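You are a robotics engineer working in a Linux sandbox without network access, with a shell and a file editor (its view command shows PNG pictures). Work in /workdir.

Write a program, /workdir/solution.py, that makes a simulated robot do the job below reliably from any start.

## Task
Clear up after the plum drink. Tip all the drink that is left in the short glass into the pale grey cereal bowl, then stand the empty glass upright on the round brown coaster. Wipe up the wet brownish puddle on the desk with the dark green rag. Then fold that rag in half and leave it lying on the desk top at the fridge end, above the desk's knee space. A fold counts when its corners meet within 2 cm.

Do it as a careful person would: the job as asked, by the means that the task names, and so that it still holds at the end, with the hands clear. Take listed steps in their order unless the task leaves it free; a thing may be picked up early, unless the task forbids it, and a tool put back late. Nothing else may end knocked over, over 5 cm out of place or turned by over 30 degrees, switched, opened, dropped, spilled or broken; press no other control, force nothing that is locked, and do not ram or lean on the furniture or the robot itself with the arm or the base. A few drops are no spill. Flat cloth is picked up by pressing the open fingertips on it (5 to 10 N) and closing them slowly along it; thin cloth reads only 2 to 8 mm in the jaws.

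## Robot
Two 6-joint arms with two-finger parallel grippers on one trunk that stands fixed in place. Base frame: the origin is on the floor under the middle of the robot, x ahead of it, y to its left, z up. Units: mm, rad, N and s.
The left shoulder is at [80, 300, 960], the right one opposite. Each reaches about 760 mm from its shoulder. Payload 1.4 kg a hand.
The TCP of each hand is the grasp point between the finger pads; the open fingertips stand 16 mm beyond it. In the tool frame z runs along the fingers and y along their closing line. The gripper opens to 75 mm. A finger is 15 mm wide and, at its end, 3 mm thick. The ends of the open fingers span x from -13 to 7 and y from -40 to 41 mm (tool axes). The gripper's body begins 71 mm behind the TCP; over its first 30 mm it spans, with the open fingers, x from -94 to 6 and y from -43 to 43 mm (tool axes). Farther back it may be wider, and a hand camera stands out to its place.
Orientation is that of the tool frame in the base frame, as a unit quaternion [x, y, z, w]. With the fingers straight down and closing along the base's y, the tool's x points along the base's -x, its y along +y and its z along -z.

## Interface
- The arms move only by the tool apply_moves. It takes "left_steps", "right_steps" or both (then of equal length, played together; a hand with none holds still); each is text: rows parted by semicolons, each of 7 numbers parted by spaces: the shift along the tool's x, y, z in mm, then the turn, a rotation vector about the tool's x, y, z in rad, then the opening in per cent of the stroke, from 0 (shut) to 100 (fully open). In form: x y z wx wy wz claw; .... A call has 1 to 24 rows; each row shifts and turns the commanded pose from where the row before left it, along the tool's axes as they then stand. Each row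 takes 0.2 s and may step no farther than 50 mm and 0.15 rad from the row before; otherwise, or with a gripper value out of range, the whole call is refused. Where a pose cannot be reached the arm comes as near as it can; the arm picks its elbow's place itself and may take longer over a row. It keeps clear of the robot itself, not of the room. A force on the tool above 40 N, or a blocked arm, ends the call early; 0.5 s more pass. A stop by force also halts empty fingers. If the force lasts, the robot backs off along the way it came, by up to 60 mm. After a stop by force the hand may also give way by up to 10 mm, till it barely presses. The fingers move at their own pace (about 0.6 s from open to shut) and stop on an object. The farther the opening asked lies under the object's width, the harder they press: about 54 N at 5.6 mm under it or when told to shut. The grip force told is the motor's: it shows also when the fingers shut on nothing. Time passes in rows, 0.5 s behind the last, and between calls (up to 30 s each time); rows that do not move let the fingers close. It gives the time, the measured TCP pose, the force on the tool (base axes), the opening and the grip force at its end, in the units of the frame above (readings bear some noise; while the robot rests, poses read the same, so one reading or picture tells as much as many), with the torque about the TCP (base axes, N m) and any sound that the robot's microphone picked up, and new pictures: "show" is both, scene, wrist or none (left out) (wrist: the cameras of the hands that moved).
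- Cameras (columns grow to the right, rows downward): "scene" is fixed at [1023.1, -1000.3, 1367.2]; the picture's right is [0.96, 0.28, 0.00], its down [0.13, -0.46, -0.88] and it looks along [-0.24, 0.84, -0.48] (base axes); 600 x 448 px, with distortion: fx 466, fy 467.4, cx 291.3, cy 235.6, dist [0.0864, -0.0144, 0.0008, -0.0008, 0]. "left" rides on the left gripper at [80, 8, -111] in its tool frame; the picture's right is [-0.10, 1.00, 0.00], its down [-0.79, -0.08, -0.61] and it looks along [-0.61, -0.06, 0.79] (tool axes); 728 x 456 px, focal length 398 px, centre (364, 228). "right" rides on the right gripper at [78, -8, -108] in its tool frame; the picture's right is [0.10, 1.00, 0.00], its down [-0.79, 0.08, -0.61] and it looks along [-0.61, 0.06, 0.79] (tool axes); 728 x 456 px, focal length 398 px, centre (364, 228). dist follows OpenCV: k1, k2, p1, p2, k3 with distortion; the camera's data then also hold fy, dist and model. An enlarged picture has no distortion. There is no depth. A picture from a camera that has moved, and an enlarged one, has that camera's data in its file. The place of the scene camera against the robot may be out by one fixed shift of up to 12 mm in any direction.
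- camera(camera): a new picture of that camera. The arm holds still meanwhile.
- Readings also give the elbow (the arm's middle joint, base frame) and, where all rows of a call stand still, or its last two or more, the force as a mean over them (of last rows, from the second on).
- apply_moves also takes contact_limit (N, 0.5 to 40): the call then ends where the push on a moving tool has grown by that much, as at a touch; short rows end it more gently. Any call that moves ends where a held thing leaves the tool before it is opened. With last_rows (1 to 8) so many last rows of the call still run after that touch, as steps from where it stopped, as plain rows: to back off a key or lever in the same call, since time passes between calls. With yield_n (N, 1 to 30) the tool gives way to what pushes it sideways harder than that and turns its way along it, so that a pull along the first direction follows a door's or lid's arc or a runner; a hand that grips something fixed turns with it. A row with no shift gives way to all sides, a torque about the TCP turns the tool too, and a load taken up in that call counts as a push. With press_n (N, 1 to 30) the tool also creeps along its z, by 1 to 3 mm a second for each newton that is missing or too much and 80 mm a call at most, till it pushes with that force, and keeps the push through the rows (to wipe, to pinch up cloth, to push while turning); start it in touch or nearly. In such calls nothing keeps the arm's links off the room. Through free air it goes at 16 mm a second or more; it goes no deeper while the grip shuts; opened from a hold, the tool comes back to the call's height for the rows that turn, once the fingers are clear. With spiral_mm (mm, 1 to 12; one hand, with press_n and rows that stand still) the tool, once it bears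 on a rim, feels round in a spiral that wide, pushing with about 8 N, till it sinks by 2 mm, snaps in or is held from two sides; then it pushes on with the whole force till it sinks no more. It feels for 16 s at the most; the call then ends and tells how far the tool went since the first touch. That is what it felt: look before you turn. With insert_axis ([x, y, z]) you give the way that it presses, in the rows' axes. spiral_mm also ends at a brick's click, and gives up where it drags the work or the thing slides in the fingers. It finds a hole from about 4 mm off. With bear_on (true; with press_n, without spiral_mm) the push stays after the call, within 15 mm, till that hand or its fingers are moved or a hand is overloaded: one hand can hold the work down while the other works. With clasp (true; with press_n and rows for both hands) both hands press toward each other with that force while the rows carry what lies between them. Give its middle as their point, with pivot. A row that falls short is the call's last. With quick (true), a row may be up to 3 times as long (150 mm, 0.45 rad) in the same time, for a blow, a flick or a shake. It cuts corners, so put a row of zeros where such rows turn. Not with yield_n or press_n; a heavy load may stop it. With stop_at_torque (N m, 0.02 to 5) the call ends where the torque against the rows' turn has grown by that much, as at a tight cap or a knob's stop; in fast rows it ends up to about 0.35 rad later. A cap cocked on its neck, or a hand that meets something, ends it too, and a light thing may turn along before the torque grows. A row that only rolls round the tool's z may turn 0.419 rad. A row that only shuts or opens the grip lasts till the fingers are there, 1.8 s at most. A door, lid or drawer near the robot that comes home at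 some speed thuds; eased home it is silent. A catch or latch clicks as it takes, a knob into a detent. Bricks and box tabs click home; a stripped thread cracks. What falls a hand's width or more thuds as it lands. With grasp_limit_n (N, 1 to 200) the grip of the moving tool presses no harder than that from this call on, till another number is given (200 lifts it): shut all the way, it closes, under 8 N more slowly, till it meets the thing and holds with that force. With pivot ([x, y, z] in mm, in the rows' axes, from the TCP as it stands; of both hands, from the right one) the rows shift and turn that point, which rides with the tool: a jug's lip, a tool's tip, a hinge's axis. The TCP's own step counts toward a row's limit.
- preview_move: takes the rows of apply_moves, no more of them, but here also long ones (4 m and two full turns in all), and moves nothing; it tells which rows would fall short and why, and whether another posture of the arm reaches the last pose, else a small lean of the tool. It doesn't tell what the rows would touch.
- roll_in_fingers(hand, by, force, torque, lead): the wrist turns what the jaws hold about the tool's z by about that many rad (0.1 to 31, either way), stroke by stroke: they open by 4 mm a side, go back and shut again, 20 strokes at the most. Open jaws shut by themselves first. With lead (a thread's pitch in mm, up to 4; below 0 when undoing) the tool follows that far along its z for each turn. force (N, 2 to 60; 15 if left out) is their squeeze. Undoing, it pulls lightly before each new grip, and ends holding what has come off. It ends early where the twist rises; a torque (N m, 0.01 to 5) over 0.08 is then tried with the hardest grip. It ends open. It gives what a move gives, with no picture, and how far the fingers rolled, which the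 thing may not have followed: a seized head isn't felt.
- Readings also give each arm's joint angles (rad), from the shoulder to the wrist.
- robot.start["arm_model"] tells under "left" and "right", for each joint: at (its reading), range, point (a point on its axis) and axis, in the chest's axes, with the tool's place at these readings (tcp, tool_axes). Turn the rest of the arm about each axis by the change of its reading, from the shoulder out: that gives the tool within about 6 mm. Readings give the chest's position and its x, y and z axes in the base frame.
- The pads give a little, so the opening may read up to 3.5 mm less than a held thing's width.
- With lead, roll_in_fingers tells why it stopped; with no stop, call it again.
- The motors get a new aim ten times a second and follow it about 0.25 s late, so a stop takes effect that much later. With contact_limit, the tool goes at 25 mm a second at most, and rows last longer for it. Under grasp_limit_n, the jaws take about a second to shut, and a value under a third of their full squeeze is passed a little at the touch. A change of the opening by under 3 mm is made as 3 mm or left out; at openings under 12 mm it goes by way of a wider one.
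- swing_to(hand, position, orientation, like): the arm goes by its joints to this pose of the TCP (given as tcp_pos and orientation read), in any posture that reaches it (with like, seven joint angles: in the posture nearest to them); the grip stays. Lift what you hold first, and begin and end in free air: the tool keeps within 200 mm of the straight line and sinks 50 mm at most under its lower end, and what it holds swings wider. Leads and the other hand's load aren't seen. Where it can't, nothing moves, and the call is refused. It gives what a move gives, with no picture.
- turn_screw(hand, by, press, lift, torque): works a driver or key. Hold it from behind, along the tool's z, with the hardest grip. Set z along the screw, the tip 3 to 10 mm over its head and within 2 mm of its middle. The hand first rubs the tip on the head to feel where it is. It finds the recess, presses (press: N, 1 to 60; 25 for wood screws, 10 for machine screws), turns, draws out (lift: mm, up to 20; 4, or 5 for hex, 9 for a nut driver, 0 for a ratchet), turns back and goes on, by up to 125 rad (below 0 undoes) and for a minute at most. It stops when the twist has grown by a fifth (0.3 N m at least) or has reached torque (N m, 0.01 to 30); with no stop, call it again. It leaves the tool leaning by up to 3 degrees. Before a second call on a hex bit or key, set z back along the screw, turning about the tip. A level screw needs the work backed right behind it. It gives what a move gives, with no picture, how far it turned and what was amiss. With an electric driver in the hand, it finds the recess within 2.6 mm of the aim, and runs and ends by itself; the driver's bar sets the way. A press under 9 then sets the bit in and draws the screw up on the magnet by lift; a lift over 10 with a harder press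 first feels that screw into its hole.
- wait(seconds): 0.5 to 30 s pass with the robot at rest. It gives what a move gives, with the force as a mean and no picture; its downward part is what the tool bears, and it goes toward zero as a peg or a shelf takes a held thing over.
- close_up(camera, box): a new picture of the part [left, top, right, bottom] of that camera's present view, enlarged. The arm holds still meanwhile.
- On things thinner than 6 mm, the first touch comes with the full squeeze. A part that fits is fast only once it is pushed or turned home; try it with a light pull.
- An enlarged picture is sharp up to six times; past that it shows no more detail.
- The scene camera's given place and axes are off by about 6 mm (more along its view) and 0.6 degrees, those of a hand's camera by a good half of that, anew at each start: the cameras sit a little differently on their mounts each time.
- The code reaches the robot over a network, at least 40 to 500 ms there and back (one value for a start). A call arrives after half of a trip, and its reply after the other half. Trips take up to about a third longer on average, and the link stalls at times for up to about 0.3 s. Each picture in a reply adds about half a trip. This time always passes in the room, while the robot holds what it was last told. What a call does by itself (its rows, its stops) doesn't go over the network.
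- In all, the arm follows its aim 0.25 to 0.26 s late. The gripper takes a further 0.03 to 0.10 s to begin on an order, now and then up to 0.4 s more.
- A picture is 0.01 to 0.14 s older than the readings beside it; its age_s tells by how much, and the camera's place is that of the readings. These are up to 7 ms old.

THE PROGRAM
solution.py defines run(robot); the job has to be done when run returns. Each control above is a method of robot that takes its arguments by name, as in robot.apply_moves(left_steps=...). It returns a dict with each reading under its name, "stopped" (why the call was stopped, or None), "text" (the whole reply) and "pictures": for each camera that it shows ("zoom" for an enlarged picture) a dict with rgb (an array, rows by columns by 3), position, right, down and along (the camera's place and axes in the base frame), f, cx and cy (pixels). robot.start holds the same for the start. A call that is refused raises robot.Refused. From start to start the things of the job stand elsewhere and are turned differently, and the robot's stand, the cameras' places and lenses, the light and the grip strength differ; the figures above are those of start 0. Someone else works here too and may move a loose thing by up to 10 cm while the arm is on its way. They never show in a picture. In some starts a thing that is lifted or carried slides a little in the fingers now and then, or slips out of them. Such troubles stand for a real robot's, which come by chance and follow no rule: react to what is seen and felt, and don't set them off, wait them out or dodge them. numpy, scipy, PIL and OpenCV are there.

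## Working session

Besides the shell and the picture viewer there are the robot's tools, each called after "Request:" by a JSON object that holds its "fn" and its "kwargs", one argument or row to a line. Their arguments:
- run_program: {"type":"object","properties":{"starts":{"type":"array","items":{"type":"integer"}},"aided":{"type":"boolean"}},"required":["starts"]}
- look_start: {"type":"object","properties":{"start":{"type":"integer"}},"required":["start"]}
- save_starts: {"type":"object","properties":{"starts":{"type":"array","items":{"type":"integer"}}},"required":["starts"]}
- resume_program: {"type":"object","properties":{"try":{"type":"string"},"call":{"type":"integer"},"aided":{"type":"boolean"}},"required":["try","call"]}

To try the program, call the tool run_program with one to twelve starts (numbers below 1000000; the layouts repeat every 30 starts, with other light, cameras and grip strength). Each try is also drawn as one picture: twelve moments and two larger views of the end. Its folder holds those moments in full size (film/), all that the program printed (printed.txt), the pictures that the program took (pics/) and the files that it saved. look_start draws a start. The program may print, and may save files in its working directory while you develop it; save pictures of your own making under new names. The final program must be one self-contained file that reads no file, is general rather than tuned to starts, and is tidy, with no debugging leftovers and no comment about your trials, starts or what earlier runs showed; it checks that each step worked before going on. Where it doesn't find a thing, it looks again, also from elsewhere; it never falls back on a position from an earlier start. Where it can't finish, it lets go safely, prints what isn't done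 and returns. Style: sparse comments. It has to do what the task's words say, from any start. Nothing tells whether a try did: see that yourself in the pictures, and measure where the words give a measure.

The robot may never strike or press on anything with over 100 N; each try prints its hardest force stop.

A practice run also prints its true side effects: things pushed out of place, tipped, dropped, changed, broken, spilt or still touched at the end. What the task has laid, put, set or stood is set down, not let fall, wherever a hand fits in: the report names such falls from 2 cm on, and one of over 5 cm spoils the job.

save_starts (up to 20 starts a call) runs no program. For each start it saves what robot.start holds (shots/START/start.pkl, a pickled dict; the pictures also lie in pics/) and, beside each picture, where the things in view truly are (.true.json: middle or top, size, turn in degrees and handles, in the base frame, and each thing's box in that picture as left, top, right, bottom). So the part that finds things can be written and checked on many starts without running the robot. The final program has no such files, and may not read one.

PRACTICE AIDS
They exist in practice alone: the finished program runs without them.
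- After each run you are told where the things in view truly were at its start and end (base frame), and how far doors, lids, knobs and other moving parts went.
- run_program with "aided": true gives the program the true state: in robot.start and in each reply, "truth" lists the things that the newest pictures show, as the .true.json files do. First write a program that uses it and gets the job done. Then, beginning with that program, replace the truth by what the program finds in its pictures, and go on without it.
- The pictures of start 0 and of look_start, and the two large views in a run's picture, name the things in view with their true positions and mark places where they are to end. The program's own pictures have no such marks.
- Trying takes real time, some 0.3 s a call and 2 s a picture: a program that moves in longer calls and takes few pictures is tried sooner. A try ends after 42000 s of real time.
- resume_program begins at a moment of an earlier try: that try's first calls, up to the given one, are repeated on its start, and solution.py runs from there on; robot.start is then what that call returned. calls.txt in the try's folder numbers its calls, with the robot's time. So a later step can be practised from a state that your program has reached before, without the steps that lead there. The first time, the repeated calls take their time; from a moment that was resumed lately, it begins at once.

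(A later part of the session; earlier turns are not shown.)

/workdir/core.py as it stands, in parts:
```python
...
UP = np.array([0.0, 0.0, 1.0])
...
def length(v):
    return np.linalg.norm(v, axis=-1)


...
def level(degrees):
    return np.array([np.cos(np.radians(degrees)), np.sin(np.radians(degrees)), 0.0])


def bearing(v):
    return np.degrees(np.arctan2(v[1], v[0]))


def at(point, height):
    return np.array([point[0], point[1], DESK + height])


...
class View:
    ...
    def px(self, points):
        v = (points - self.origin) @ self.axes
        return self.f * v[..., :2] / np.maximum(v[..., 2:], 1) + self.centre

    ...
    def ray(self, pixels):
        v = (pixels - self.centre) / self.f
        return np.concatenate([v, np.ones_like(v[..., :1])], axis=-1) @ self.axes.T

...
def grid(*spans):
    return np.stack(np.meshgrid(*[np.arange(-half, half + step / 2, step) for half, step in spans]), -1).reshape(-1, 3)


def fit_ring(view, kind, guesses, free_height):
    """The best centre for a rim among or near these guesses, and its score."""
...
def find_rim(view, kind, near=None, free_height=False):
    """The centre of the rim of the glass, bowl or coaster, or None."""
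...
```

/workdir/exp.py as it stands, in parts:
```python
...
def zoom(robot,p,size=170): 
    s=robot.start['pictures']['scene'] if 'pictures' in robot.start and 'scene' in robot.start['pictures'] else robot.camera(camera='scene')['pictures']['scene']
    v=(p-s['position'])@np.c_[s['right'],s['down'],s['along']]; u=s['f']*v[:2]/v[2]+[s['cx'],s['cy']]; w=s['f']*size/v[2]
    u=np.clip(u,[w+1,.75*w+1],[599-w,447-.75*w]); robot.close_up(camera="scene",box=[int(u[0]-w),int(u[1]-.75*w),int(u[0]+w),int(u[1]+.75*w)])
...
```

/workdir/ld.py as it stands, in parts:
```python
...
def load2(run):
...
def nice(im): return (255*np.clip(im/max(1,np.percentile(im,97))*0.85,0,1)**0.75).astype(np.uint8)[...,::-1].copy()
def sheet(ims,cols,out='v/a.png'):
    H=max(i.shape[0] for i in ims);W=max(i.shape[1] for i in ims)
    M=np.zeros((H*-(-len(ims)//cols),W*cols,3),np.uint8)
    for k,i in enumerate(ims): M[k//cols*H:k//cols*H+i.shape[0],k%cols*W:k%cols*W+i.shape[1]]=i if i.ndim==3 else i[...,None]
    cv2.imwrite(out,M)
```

Request:
{"fn": "run_program", "kwargs": {
  "starts": [1,5,9,10,13,16,25,38],
  "aided": true
}}

```text
start 1: the program ran to its end; ended at 37 s after 21 calls; force stops 0; side effects: glass is still touched; picture: runs/018_start1/film.png
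truly, at the start (base frame, mm): short glass middle [720.0, -245.0, 816.0], turned -60.0 degrees; cereal bowl middle [753.0, -79.0, 814.0], turned 91.0 degrees; coaster middle [552.0, -328.0, 783.0], turned -77.0 degrees; green rag middle [553.0, 209.0, 787.0], its own corners [[446.0, 281.0, 783.0], [449.0, 266.0, 790.0], [626.0, 300.0, 790.0], [625.0, 303.0, 783.0]], 53% lying open; desk top fridge end top [790.0, -90.0, 780.0], turned -90.0 degrees; wide desk drawer middle [652.0, -76.0, 670.0], slid to 0.0 (shut 0.0, open 340.0)
truly, at the end (base frame, mm): short glass middle [758.0, -109.0, 958.0], turned -25.0 degrees; cereal bowl middle [753.0, -79.0, 814.0], turned 91.0 degrees; coaster middle [552.0, -328.0, 783.0], turned -77.0 degrees; green rag middle [553.0, 209.0, 787.0], its own corners [[446.0, 281.0, 783.0], [449.0, 266.0, 790.0], [626.0, 300.0, 790.0], [625.0, 303.0, 783.0]], 53% lying open; desk top fridge end top [790.0, -90.0, 780.0], turned -90.0 degrees; wide desk drawer middle [652.0, -76.0, 670.0], slid to 0.0 (shut 0.0, open 340.0)
truly, parts that move: wide desk drawer slides from 0 (shut) to 340 (open) mm: 0 at the start, 0 to 0 on the way, 0 at the end; top desk drawer slides from 0 (shut) to 340 (open) mm: 0 at the start, 0 to 0 on the way, 0 at the end; chair seat turns from 0 (shut) to 360 (open) degrees: 0 at the start, 0 to 0 on the way, 0 at the end

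start 5: the program ran to its end; ended at 37 s after 21 calls; force stops 0; side effects: glass is still touched; picture: runs/018_start5/film.png
truly, at the start (base frame, mm): short glass middle [751.0, -376.0, 816.0], turned 174.0 degrees; cereal bowl middle [723.0, -160.0, 814.0], turned -1.0 degrees; coaster middle [513.0, -287.0, 783.0], turned 13.0 degrees; green rag middle [553.0, 159.0, 787.0], its own corners [[446.0, 231.0, 783.0], [449.0, 216.0, 790.0], [626.0, 250.0, 790.0], [625.0, 253.0, 783.0]], 53% lying open; desk top fridge end top [790.0, -140.0, 780.0], turned -90.0 degrees; wide desk drawer middle [652.0, -126.0, 670.0], slid to 0.0 (shut 0.0, open 340.0)
truly, at the end (base frame, mm): short glass middle [724.0, -179.0, 946.0], turned -157.0 degrees; cereal bowl middle [723.0, -160.0, 814.0], turned -2.0 degrees; coaster middle [513.0, -287.0, 783.0], turned 13.0 degrees; green rag middle [553.0, 159.0, 787.0], its own corners [[446.0, 231.0, 783.0], [449.0, 216.0, 790.0], [626.0, 250.0, 790.0], [625.0, 253.0, 783.0]], 53% lying open; desk top fridge end top [790.0, -140.0, 780.0], turned -90.0 degrees; wide desk drawer middle [652.0, -126.0, 670.0], slid to 0.0 (shut 0.0, open 340.0)
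truly, parts that move: wide desk drawer slides from 0 (shut) to 340 (open) mm: 0 at the start, 0 to 0 on the way, 0 at the end; top desk drawer slides from 0 (shut) to 340 (open) mm: 0 at the start, 0 to 0 on the way, 0 at the end

start 9: the program ran to its end; ended at 43 s after 23 calls; force stops 0; side effects: glass is still touched; picture: runs/018_start9/film.png
truly, at the start (base frame, mm): short glass middle [691.0, -312.0, 816.0], turned 169.0 degrees; cereal bowl middle [703.0, -137.0, 814.0], turned 54.0 degrees; coaster middle [501.0, -240.0, 783.0], turned 168.0 degrees; green rag middle [553.0, 259.0, 787.0], its own corners [[446.0, 331.0, 783.0], [449.0, 316.0, 790.0], [626.0, 350.0, 790.0], [625.0, 353.0, 783.0]], 53% lying open; desk top fridge end top [790.0, -40.0, 780.0], turned -90.0 degrees; wide desk drawer middle [652.0, -26.0, 670.0], slid to 0.0 (shut 0.0, open 340.0)
truly, at the end (base frame, mm): short glass middle [708.0, -174.0, 951.0], turned -165.0 degrees; cereal bowl middle [703.0, -137.0, 814.0], turned 54.0 degrees; coaster middle [501.0, -240.0, 783.0], turned 168.0 degrees; green rag middle [553.0, 259.0, 787.0], its own corners [[446.0, 331.0, 783.0], [449.0, 316.0, 790.0], [626.0, 350.0, 790.0], [625.0, 353.0, 783.0]], 53% lying open; desk top fridge end top [790.0, -40.0, 780.0], turned -90.0 degrees; wide desk drawer middle [652.0, -26.0, 670.0], slid to 0.0 (shut 0.0, open 340.0)
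truly, parts that move: wide desk drawer slides from 0 (shut) to 340 (open) mm: 0 at the start, 0 to 0 on the way, 0 at the end; top desk drawer slides from 0 (shut) to 340 (open) mm: 0 at the start, 0 to 0 on the way, 0 at the end

start 10: the program ran to its end; ended at 35 s after 21 calls; force stops 0; side effects: glass is still touched; picture: runs/018_start10/film.png
truly, at the start (base frame, mm): short glass middle [762.0, -409.0, 816.0], turned -149.0 degrees; cereal bowl middle [659.0, -160.0, 814.0], turned -177.0 degrees; coaster middle [518.0, -395.0, 783.0], turned 114.0 degrees; green rag middle [553.0, 159.0, 787.0], its own corners [[446.0, 231.0, 783.0], [449.0, 216.0, 790.0], [626.0, 250.0, 790.0], [625.0, 253.0, 783.0]], 53% lying open; desk top fridge end top [790.0, -140.0, 780.0], turned -90.0 degrees; top desk drawer middle [656.0, -719.0, 672.0], slid to 0.0 (shut 0.0, open 340.0)
truly, at the end (base frame, mm): short glass middle [673.0, -191.0, 964.0], turned -118.0 degrees; cereal bowl middle [659.0, -160.0, 814.0], turned -177.0 degrees; coaster middle [518.0, -395.0, 783.0], turned 114.0 degrees; green rag middle [553.0, 159.0, 787.0], its own corners [[446.0, 231.0, 783.0], [449.0, 216.0, 790.0], [626.0, 250.0, 790.0], [625.0, 253.0, 783.0]], 53% lying open; desk top fridge end top [790.0, -140.0, 780.0], turned -90.0 degrees; wide desk drawer middle [652.0, -126.0, 670.0], slid to 0.0 (shut 0.0, open 340.0)
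truly, parts that move: top desk drawer slides from 0 (shut) to 340 (open) mm: 0 at the start, 0 to 0 on the way, 0 at the end; wide desk drawer slides from 0 (shut) to 340 (open) mm: 0 at the start, 0 to 0 on the way, 0 at the end

start 13: the program ran to its end; ended at 35 s after 23 calls; force stops 0; side effects: glass is still touched; picture: runs/018_start13/film.png
truly, at the start (base frame, mm): short glass middle [732.0, -284.0, 816.0], turned -122.0 degrees; cereal bowl middle [758.0, -107.0, 814.0], turned 30.0 degrees; coaster middle [579.0, -323.0, 783.0], turned 106.0 degrees; green rag middle [603.0, 209.0, 787.0], its own corners [[496.0, 281.0, 783.0], [499.0, 266.0, 790.0], [676.0, 300.0, 790.0], [675.0, 303.0, 783.0]], 53% lying open; desk top fridge end top [840.0, -90.0, 780.0], turned -90.0 degrees; wide desk drawer middle [702.0, -76.0, 670.0], slid to 0.0 (shut 0.0, open 340.0)
truly, at the end (base frame, mm): short glass middle [762.0, -131.0, 961.0], turned -97.0 degrees; cereal bowl middle [758.0, -107.0, 814.0], turned 30.0 degrees; coaster middle [579.0, -323.0, 783.0], turned 106.0 degrees; green rag middle [603.0, 209.0, 787.0], its own corners [[496.0, 281.0, 783.0], [499.0, 266.0, 790.0], [676.0, 300.0, 790.0], [675.0, 303.0, 783.0]], 53% lying open; desk top fridge end top [840.0, -90.0, 780.0], turned -90.0 degrees; wide desk drawer middle [702.0, -76.0, 670.0], slid to 0.0 (shut 0.0, open 340.0)
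truly, parts that move: wide desk drawer slides from 0 (shut) to 340 (open) mm: 0 at the start, 0 to 0 on the way, 0 at the end; top desk drawer slides from 0 (shut) to 340 (open) mm: 0 at the start, 0 to 0 on the way, 0 at the end

start 16: the program ran to its end; ended at 40 s after 22 calls; force stops 0; side effects: glass tipped; glass is still touched; picture: runs/018_start16/film.png
truly, at the start (base frame, mm): short glass middle [726.0, -208.0, 816.0], turned -177.0 degrees; cereal bowl middle [736.0, 3.0, 814.0], turned -106.0 degrees; coaster middle [510.0, -160.0, 783.0], turned 147.0 degrees; green rag middle [553.0, 259.0, 787.0], its own corners [[446.0, 331.0, 783.0], [449.0, 316.0, 790.0], [626.0, 350.0, 790.0], [625.0, 353.0, 783.0]], 53% lying open; desk top fridge end top [790.0, -40.0, 780.0], turned -90.0 degrees; wide desk drawer middle [652.0, -26.0, 670.0], slid to 0.0 (shut 0.0, open 340.0)
truly, at the end (base frame, mm): short glass middle [732.0, -22.0, 941.0], turned -141.0 degrees; cereal bowl middle [736.0, 3.0, 814.0], turned -107.0 degrees; coaster middle [510.0, -160.0, 783.0], turned 147.0 degrees; green rag middle [553.0, 259.0, 787.0], its own corners [[446.0, 331.0, 783.0], [449.0, 316.0, 790.0], [626.0, 350.0, 790.0], [625.0, 353.0, 783.0]], 53% lying open; desk top fridge end top [790.0, -40.0, 780.0], turned -90.0 degrees; wide desk drawer middle [652.0, -26.0, 670.0], slid to 0.0 (shut 0.0, open 340.0)
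truly, parts that move: wide desk drawer slides from 0 (shut) to 340 (open) mm: 0 at the start, 0 to 0 on the way, 0 at the end; top desk drawer slides from 0 (shut) to 340 (open) mm: 0 at the start, 0 to 0 on the way, 0 at the end

start 25: the program ran to its end; ended at 48 s after 22 calls; force stops 0; side effects: glass is still touched; picture: runs/018_start25/film.png
truly, at the start (base frame, mm): short glass middle [788.0, -341.0, 816.0], turned -50.0 degrees; cereal bowl middle [682.0, -147.0, 814.0], turned -125.0 degrees; coaster middle [549.0, -369.0, 783.0], turned -68.0 degrees; green rag middle [553.0, 209.0, 787.0], its own corners [[446.0, 281.0, 783.0], [449.0, 266.0, 790.0], [626.0, 300.0, 790.0], [625.0, 303.0, 783.0]], 53% lying open; desk top fridge end top [790.0, -90.0, 780.0], turned -90.0 degrees; wide desk drawer middle [652.0, -76.0, 670.0], slid to 0.0 (shut 0.0, open 340.0)
truly, at the end (base frame, mm): short glass middle [685.0, -154.0, 955.0], turned -21.0 degrees; cereal bowl middle [682.0, -147.0, 814.0], turned -125.0 degrees; coaster middle [549.0, -369.0, 783.0], turned -68.0 degrees; green rag middle [553.0, 209.0, 787.0], its own corners [[446.0, 281.0, 783.0], [449.0, 266.0, 790.0], [626.0, 300.0, 790.0], [625.0, 303.0, 783.0]], 53% lying open; desk top fridge end top [790.0, -90.0, 780.0], turned -90.0 degrees; wide desk drawer middle [652.0, -76.0, 670.0], slid to 0.0 (shut 0.0, open 340.0)
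truly, parts that move: wide desk drawer slides from 0 (shut) to 340 (open) mm: 0 at the start, 0 to 0 on the way, 0 at the end; top desk drawer slides from 0 (shut) to 340 (open) mm: 0 at the start, 0 to 0 on the way, 0 at the end

start 38: the program ran to its end; ended at 36 s after 21 calls; force stops 0; side effects: glass is still touched; picture: runs/018_start38/film.png
truly, at the start (base frame, mm): short glass middle [806.0, -302.0, 816.0], turned 132.0 degrees; cereal bowl middle [800.0, -113.0, 814.0], turned 151.0 degrees; coaster middle [560.0, -284.0, 783.0], turned 13.0 degrees; green rag middle [553.0, 209.0, 787.0], its own corners [[446.0, 281.0, 783.0], [449.0, 266.0, 790.0], [626.0, 300.0, 790.0], [625.0, 303.0, 783.0]], 53% lying open; wide desk drawer middle [652.0, -76.0, 670.0], slid to 0.0 (shut 0.0, open 340.0)
truly, at the end (base frame, mm): short glass middle [793.0, -142.0, 952.0], turned 163.0 degrees; cereal bowl middle [801.0, -113.0, 814.0], turned 151.0 degrees; coaster middle [562.0, -284.0, 783.0], turned 13.0 degrees; green rag middle [553.0, 209.0, 787.0], its own corners [[446.0, 281.0, 783.0], [449.0, 266.0, 790.0], [626.0, 300.0, 790.0], [625.0, 303.0, 783.0]], 53% lying open; wide desk drawer middle [652.0, -76.0, 670.0], slid to 0.0 (shut 0.0, open 340.0)
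truly, parts that move: wide desk drawer slides from 0 (shut) to 340 (open) mm: 0 at the start, 0 to 0 on the way, 0 at the end; top desk drawer slides from 0 (shut) to 340 (open) mm: 0 at the start, 0 to 0 on the way, 0 at the end
```

```bash
cd /workdir; for n in 1 5 9 10 13 16 25 38; do echo == $n; cut -c1-150 runs/018_start$n/notes.txt | grep -v -e '^at' -e '^40 ' -e 'T end' -e '^back' -e '^shut'; done; python3 - <<'E'
from ld import *
import glob
ims=[]
for k in (1,2):
  for n in(1,5,9,10,13,16,25,38):
    f=sorted(glob.glob(f'runs/018_start{n}/pics/*zoom.png'))[k]
    im=cv2.resize(nice(cv2.imread(f)[...,::-1].astype(np.float32)),(420,315)); cv2.putText(im,str(n),(5,20),0,.7,(0,255,255),2); ims.append(im)
sheet(ims,4)
E
```

```text
== 1
plan 8 27.994655044232 50 [-26.1   0.1  -1.2]
be 75 back 10 top 110
40s call 10 t 24.3 p [ 750.7 -116.6  926.2] cmd-p [-2.6  0.7 -6.1] tipz [156.2 113.2] F [-1.6 -0.6 -2.3] open 68.4 grip 55.2
  T 40 {'centre': [763.0, -114.0, 911.0], 'yaw': -16.0, 'tilt': 41, 'foot_top_z': [852.0, 971.0]} [753.0, -79.0, 814.0]
top call 13 t 28.9 p [750.9 -95.2 938.7] cmd-p [-10.9   1.7 -18.5] tipz [192.  129.7] F [-1.2 -0.9  0.9] open 68.4 grip 54.4
  T 110 {'centre': [767.0, -95.0, 938.0], 'yaw': 73.0, 'tilt': 111, 'foot_top_z': [878.0, 997.0]} [753.0, -79.0, 814.0]
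  REACH 18 right  row 13 (row 13: the arm is stretched; short by 8.0 mm and 0.105 rad)
== 5
plan 8 27.856217894199315 50 [-26.9   0.8  -3.2]
be 75 back 0 top 112
40s call 10 t 23.3 p [ 727.  -195.1  916.4] cmd-p [-0.7 -0.   3.6] tipz [145.7 103.8] F [ 5.5  1.3 -2.9] open 67.3 grip 59.6
  T 40 {'centre': [737.0, -194.0, 903.0], 'yaw': -147.0, 'tilt': 40, 'foot_top_z': [847.0, 959.0]} [723.0, -160.0, 814.0]
top call 13 t 29.0 p [ 728.9 -171.1  941.4] cmd-p [ -9.5   1.1 -21.2] tipz [194.4 133.9] F [-3.5 -1.3  2.2] open 67.3 grip 59.5
  T 112 {'centre': [741.0, -172.0, 943.0], 'yaw': -143.0, 'tilt': 113, 'foot_top_z': [889.0, 996.0]} [723.0, -160.0, 814.0]
== 9
plan 8 27.947012523074445 50 [-24.2  -0.1  -3.2]
be 70 back 0 top 110
40s call 12 t 27.4 p [ 713.6 -188.6  920.3] cmd-p [-1.1 -0.3 -0.4] tipz [149.1 107.2] F [ 7.   2.2 -5.1] open 68.7 grip 56.8
  T 40 {'centre': [721.0, -188.0, 904.0], 'yaw': -153.0, 'tilt': 40, 'foot_top_z': [851.0, 958.0]} [703.0, -137.0, 814.0]
top call 15 t 32.9 p [ 727.7 -161.5  944.3] cmd-p [-13.1   1.9 -23.6] tipz [196.1 135.2] F [-0.9 -0.6 -0.7] open 68.7 grip 56.8
  T 110 {'centre': [741.0, -165.0, 946.0], 'yaw': -136.0, 'tilt': 111, 'foot_top_z': [896.0, 996.0]} [703.0, -137.0, 814.0]
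== 10
plan 8 27.849483149906252 50 [-26.3   0.3  -5.1]
be 85 back 0 top 112
40s call 10 t 24.7 p [ 675.  -205.   919.6] cmd-p [-0.1 -0.4  0.4] tipz [151.3 107.1] F [-0.3 -0.5 -5.1] open 68.9 grip 53.0
  T 40 {'centre': [684.0, -204.0, 909.0], 'yaw': -114.0, 'tilt': 40, 'foot_top_z': [849.0, 969.0]} [659.0, -160.0, 814.0]
top call 13 t 27.6 p [ 679.9 -182.1  945.6] cmd-p [-14.1   3.2 -24.3] tipz [201.9 138.6] F [-3.2 -1.6  1.6] open 68.9 grip 52.4
  T 112 {'centre': [692.0, -184.0, 951.0], 'yaw': -160.0, 'tilt': 114, 'foot_top_z': [891.0, 1011.0]} [659.0, -160.0, 814.0]
== 13
plan 8 28.229460074942807 50 [-22.9   1.   -2.6]
be 80 back 0 top 112
40s call 12 t 24.2 p [ 765.3 -137.7  921.9] cmd-p [-0.4 -0.5 -1.9] tipz [152.3 109.3] F [11.7  3.  -2.6] open 67.7 grip 49.6
  T 40 {'centre': [776.0, -139.0, 905.0], 'yaw': -92.0, 'tilt': 40, 'foot_top_z': [847.0, 962.0]} [758.0, -107.0, 814.0]
top call 15 t 28.1 p [ 763.4 -114.9  945.9] cmd-p [-10.8   1.8 -25.4] tipz [200.3 138.8] F [-6.4 -2.2  1.8] open 67.6 grip 48.9
  T 112 {'centre': [779.0, -119.0, 948.0], 'yaw': -175.0, 'tilt': 113, 'foot_top_z': [891.0, 1006.0]} [758.0, -107.0, 814.0]
  REACH 20 right  row 14 (row 14: the arm is stretched; short by 10.0 mm and 0.14 rad)
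== 16
plan 8 27.887431467367648 50 [-25.3  -2.   -3.1]
be 80 back 20 top 116
40s call 10 t 25.1 p [721.8 -27.1 922.6] cmd-p [ 0.4  0.1 -2.6] tipz [153.  110.1] F [ 5.4  3.6 -3.1] open 67.8 grip 50.3
  T 40 {'centre': [732.0, -24.0, 908.0], 'yaw': -139.0, 'tilt': 40, 'foot_top_z': [855.0, 960.0]} [736.0, 3.0, 814.0]
top call 14 t 32.2 p [717.4  -8.5 939.6] cmd-p [-11.1  -0.1 -19.9] tipz [193.7 133.9] F [-5.7 -2.8  1.1] open 67.8 grip 49.5
  T 116 {'centre': [731.0, -9.0, 941.0], 'yaw': -129.0, 'tilt': 117, 'foot_top_z': [891.0, 991.0]} [736.0, 3.0, 814.0]
  REACH 19 right  row 13 (row 13: the arm is stretched; short by 5.0 mm and 0.052 rad)
== 25
plan 8 25.784343870083664 54 [-22.7   0.6  -2.9]
be 70 back 0 top 110
40s call 10 t 25.8 p [ 682.7 -169.   921.2] cmd-p [-0.8 -0.5 -1.2] tipz [149.7 108.7] F [ 1.5  0.6 -4.1] open 67.6 grip 57.5
  T 40 {'centre': [690.0, -169.0, 907.0], 'yaw': -4.0, 'tilt': 40, 'foot_top_z': [848.0, 965.0]} [682.0, -147.0, 814.0]
top call 14 t 36.9 p [ 684.3 -147.6  942.8] cmd-p [-11.5   1.3 -23.1] tipz [193.9 133.9] F [-0.7 -0.3  0.8] open 67.6 grip 56.9
  T 110 {'centre': [698.0, -151.0, 943.0], 'yaw': 56.0, 'tilt': 112, 'foot_top_z': [885.0, 1001.0]} [682.0, -147.0, 814.0]
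== 38
plan 8 23.96572503298709 56 [-20.9  -0.8   1. ]
be 85 back 20 top 118
40s call 10 t 24.6 p [ 786.1 -148.9  937.3] cmd-p [ -1.7   1.5 -17.4] tipz [169.6 126. ] F [-14.5  -4.4  -3.1] open 67.2 grip 52.8
  T 40 {'centre': [799.0, -148.0, 919.0], 'yaw': 168.0, 'tilt': 41, 'foot_top_z': [860.0, 979.0]} [800.0, -113.0, 814.0]
top call 13 t 28.9 p [ 780.6 -122.8  950.6] cmd-p [ -9.8   0.6 -30.7] tipz [205.4 146.7] F [-5.3 -2.8  0.8] open 67.2 grip 52.3
  T 118 {'centre': [798.0, -126.0, 953.0], 'yaw': -117.0, 'tilt': 119, 'foot_top_z': [892.0, 1014.0]} [801.0, -113.0, 814.0]
  REACH 18 right  row 14 (row 14: the arm is stretched; short by 9.0 mm and 0.105 rad)
```

View /workdir/v/a.png

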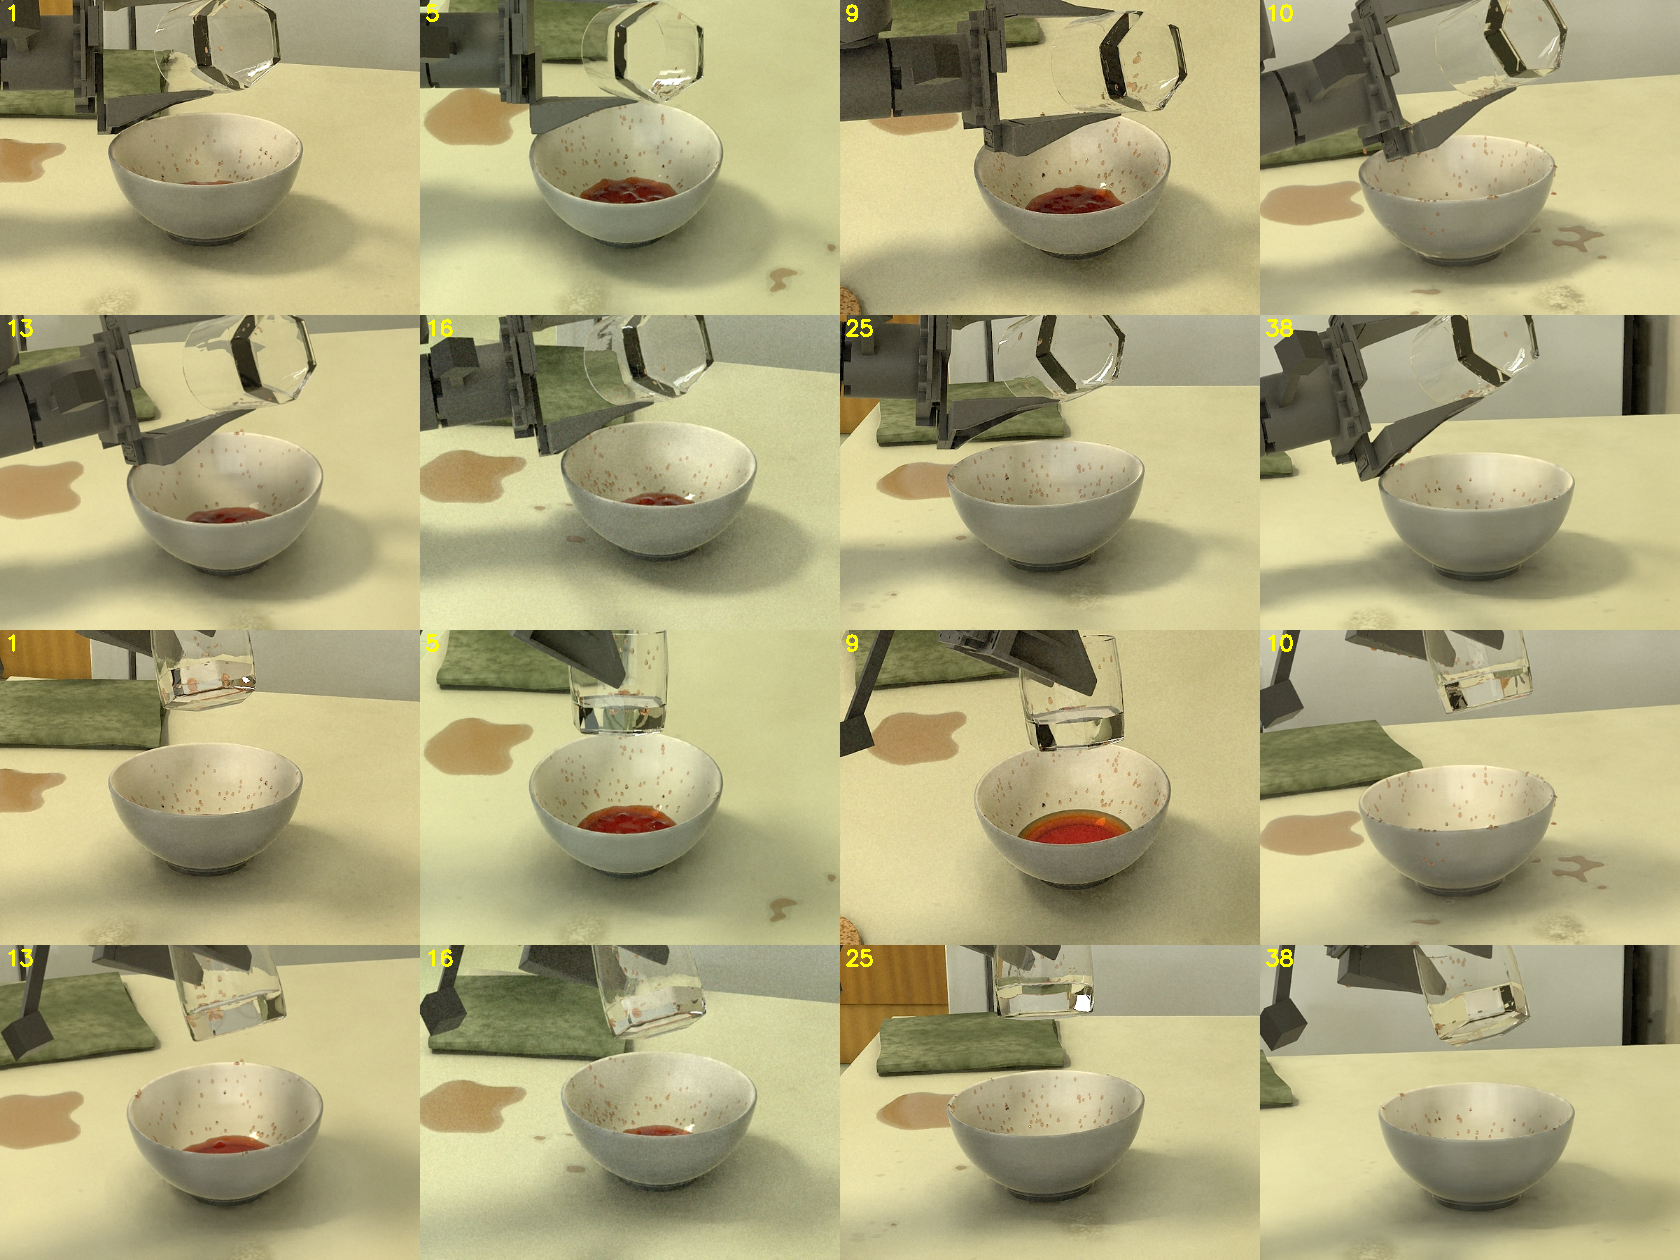

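```bash
cd /workdir; python3 - <<'E'
from ld import *
ims=[]
for n in(1,38):
    arms,V,log=load2(f'runs/017_start{n}')
    for k in(0,1,2,5,14,16,17,18):
        v=V[k]; im=nice(v.rgb)
        ims.append(cv2.resize(im[::-1,::-1],(440,276)))
sheet(ims,4)
E
```

```text
(no output)
```

View /workdir/v/a.png

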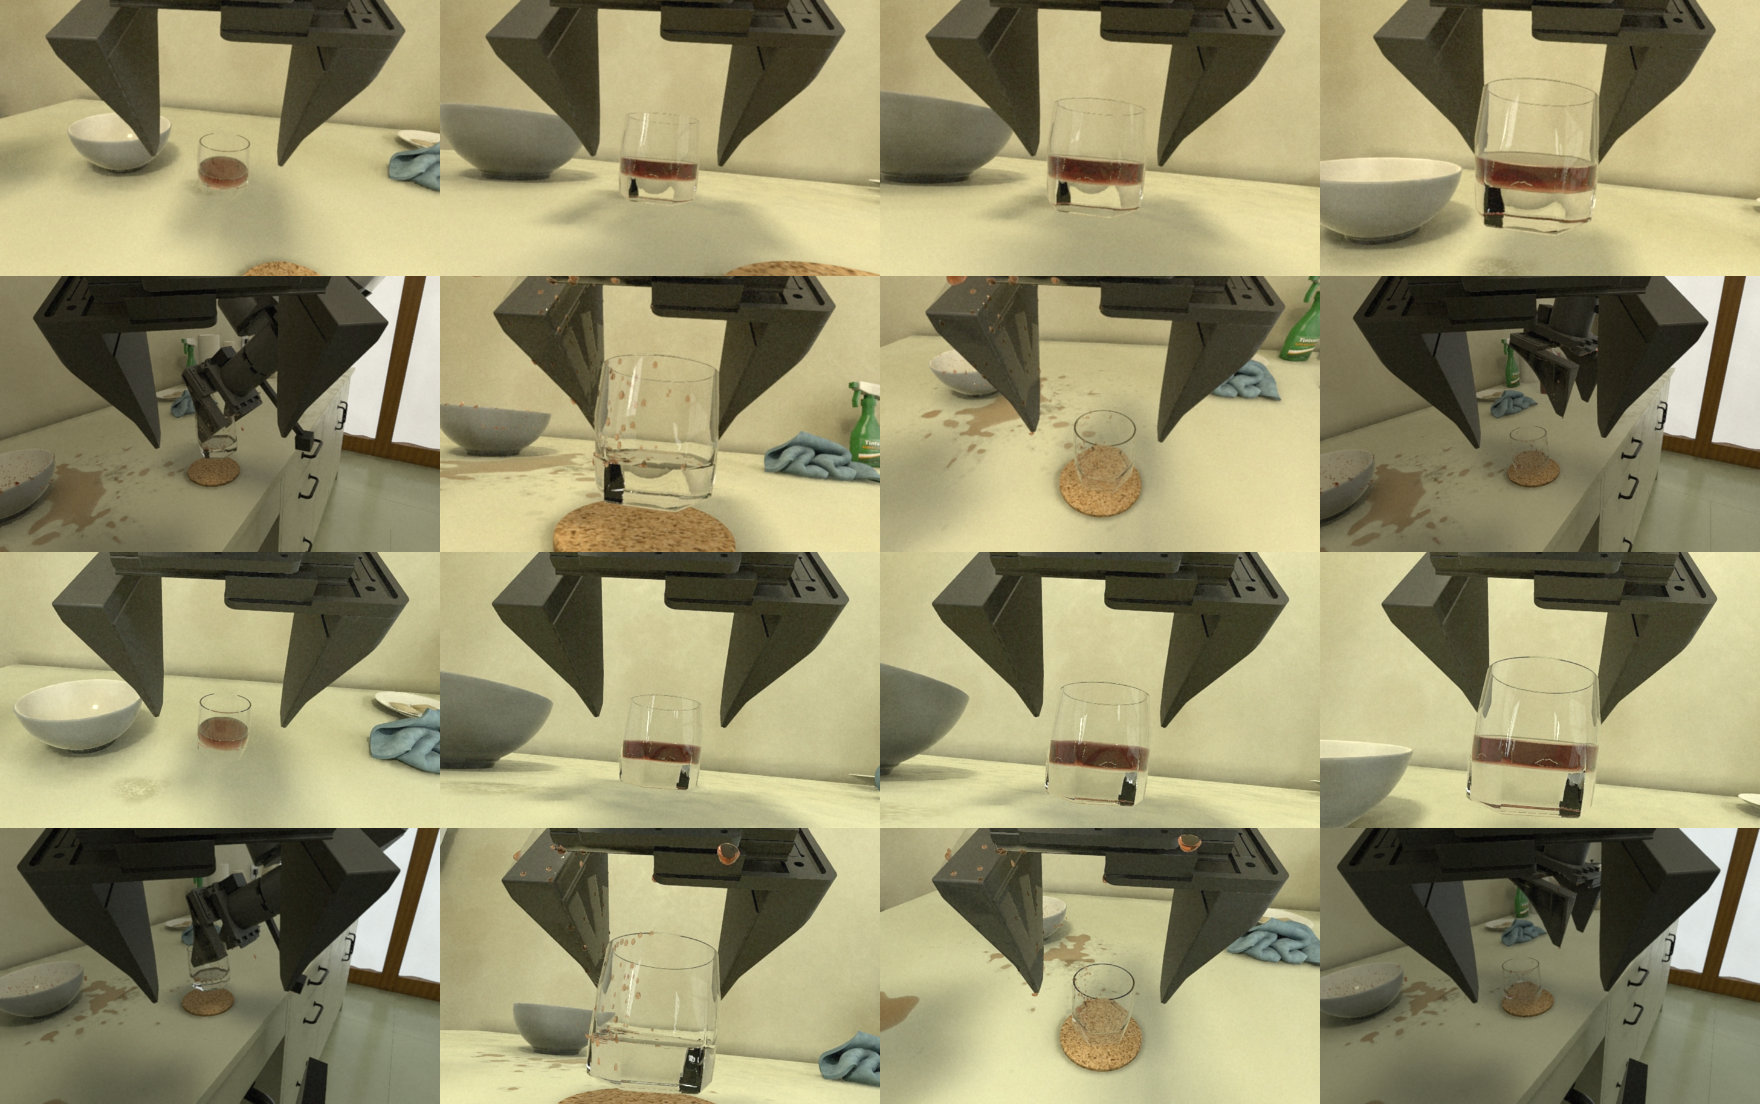

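```bash
cd /workdir; cat > t26.py <<'E'
from ld import *
np.set_printoptions(precision=1)
def band(view,near):
    c=view.px(at(near,26)); size=view.f*35/length(at(near,26)-view.origin)
    m=(view.red>0.3)&(view.light<0.6)&(view.free>0)
    n,lab,st,cen=cv2.connectedComponentsWithStats(cv2.morphologyEx(m.astype(np.uint8),cv2.MORPH_CLOSE,np.ones((3,9))))
    ks=[k for k in range(1,n) if st[k,4]>0.2*size**2 and length(cen[k]-c)<size]
    if not ks: return None
    k=max(ks,key=lambda k:st[k,4]); px=np.argwhere(lab==k)[:,::-1]
    pts=view.ray(px.astype(float)); h=bearing(near-view.origin); b=np.degrees(np.arctan2(pts@level(h+90),pts@level(h)))
    lo,hi=b.min(),b.max(); d=35/np.sin(np.radians(hi-lo)/2)
    return at(view.origin+d*level(h+(lo+hi)/2),0),np.median(view.red[lab==k]),np.median(view.light[lab==k]),np.median(view.blue[lab==k])
for n in(1,38,25):
    arms,V,log=load2(f'runs/017_start{n}'); G=at([t for t in log[0]['start']['truth'] if t['name']=='short glass'][0]['centre'],0)
    for k in(0,1,2,3):
        v=V[k]; b=band(v,G); t=time.time()
        c,s=fit_ring(v,'glass',at(b[0],72)+grid((10,2),(3,.75),(6,.75)),True)
        h=bearing(G-v.origin); F=np.array([level(h),level(h+90),UP])
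        print(n,k,'band',F@(b[0]-G),np.array(b[1:])*100,'ring',F@(c-G),round(s,2),round(time.time()-t,2))
    v=V[17]; print('end',find_rim(v,'glass',v.T['short glass']['centre'],True),v.score,find_rim(v,'coaster'),v.score,v.T['short glass']['centre'],v.T['coaster']['centre'])
    v=V[14]; print('left',find_rim(v,'coaster'),v.score, find_rim(V[6],'bowl'),V[6].score,V[6].T['cereal bowl']['centre'])
E
python3 t26.py
```

```text
1 0 band [58.1  0.4  0. ] [ 33.9  30.2 -17. ] ring [103.6   2.6  54.8] 0.01 0.02
1 1 band [30.   1.7  0. ] [ 51.6  17.3 -18.1] ring [ 6.   2.2 72.5] 0.29 0.02
1 2 band [26.3  2.4  0. ] [ 54.4  16.9 -17.5] ring [ 2.6  3.4 72.6] 0.39 0.02
1 3 band [19.3  2.4  0. ] [ 58.7  16.4 -17.6] ring [ 3.2  2.4 73.6] 0.61 0.02
end [ 561.  -329.2  858.6] 0.8757732709248861 None 0.4870857397715251 [561.0, -330.0, 822.0] [552.0, -328.0, 783.0]
left [ 553.4 -329.   784.7] 0.6032421588897705 None 0.45038163661956787 [753.0, -79.0, 814.0]
38 0 band [97.9  5.4  0. ] [ 35.7  28.6 -18.5] ring [88.9  2.1 72.3] -0.08 0.02
38 1 band [15.5  0.5  0. ] [ 44.5  17.9 -15. ] ring [ 4.2  0.1 75.2] 0.57 0.02
38 2 band [18.9  1.9  0. ] [ 42.9  18.4 -13.2] ring [ 3.2 -0.4 75.4] 0.59 0.02
38 3 band [26.4  2.3  0. ] [ 44.9  18.1 -14.4] ring [ 2.9  6.4 65.1] 0.01 0.02
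end [ 570.9 -282.6  858.6] 0.9156045118967692 None 0.9156045118967692 [571.0, -283.0, 822.0] [561.0, -284.0, 783.0]
left [ 563.9 -288.2  784.7] 0.5895585616429647 [ 810.2 -116.7  848.8] 0.5207562446594238 [800.0, -113.0, 814.0]
25 0 band [55.6 -0.5  0. ] [ 36.   27.8 -23.5] ring [63.6  2.9 70.4] -0.03 0.02
25 1 band [26.1  1.9  0. ] [ 45.6  17.7 -16. ] ring [ 5.7  0.6 73.9] 0.37 0.02
25 2 band [31.5  4.3  0. ] [ 45.3  18.1 -15.8] ring [ 5.3  0.8 74.1] 0.5 0.02
25 3 band [27.   3.8  0. ] [ 45.3  18.4 -15.3] ring [12.8  1.1 76.2] 0.24 0.02
end [ 558.2 -370.7  859.4] 0.8547705014546713 None 0.488570769627889 [559.0, -372.0, 822.0] [549.0, -369.0, 783.0]
left None 0.4655343294143677 None 0.33819739023844403 [682.0, -147.0, 814.0]
```

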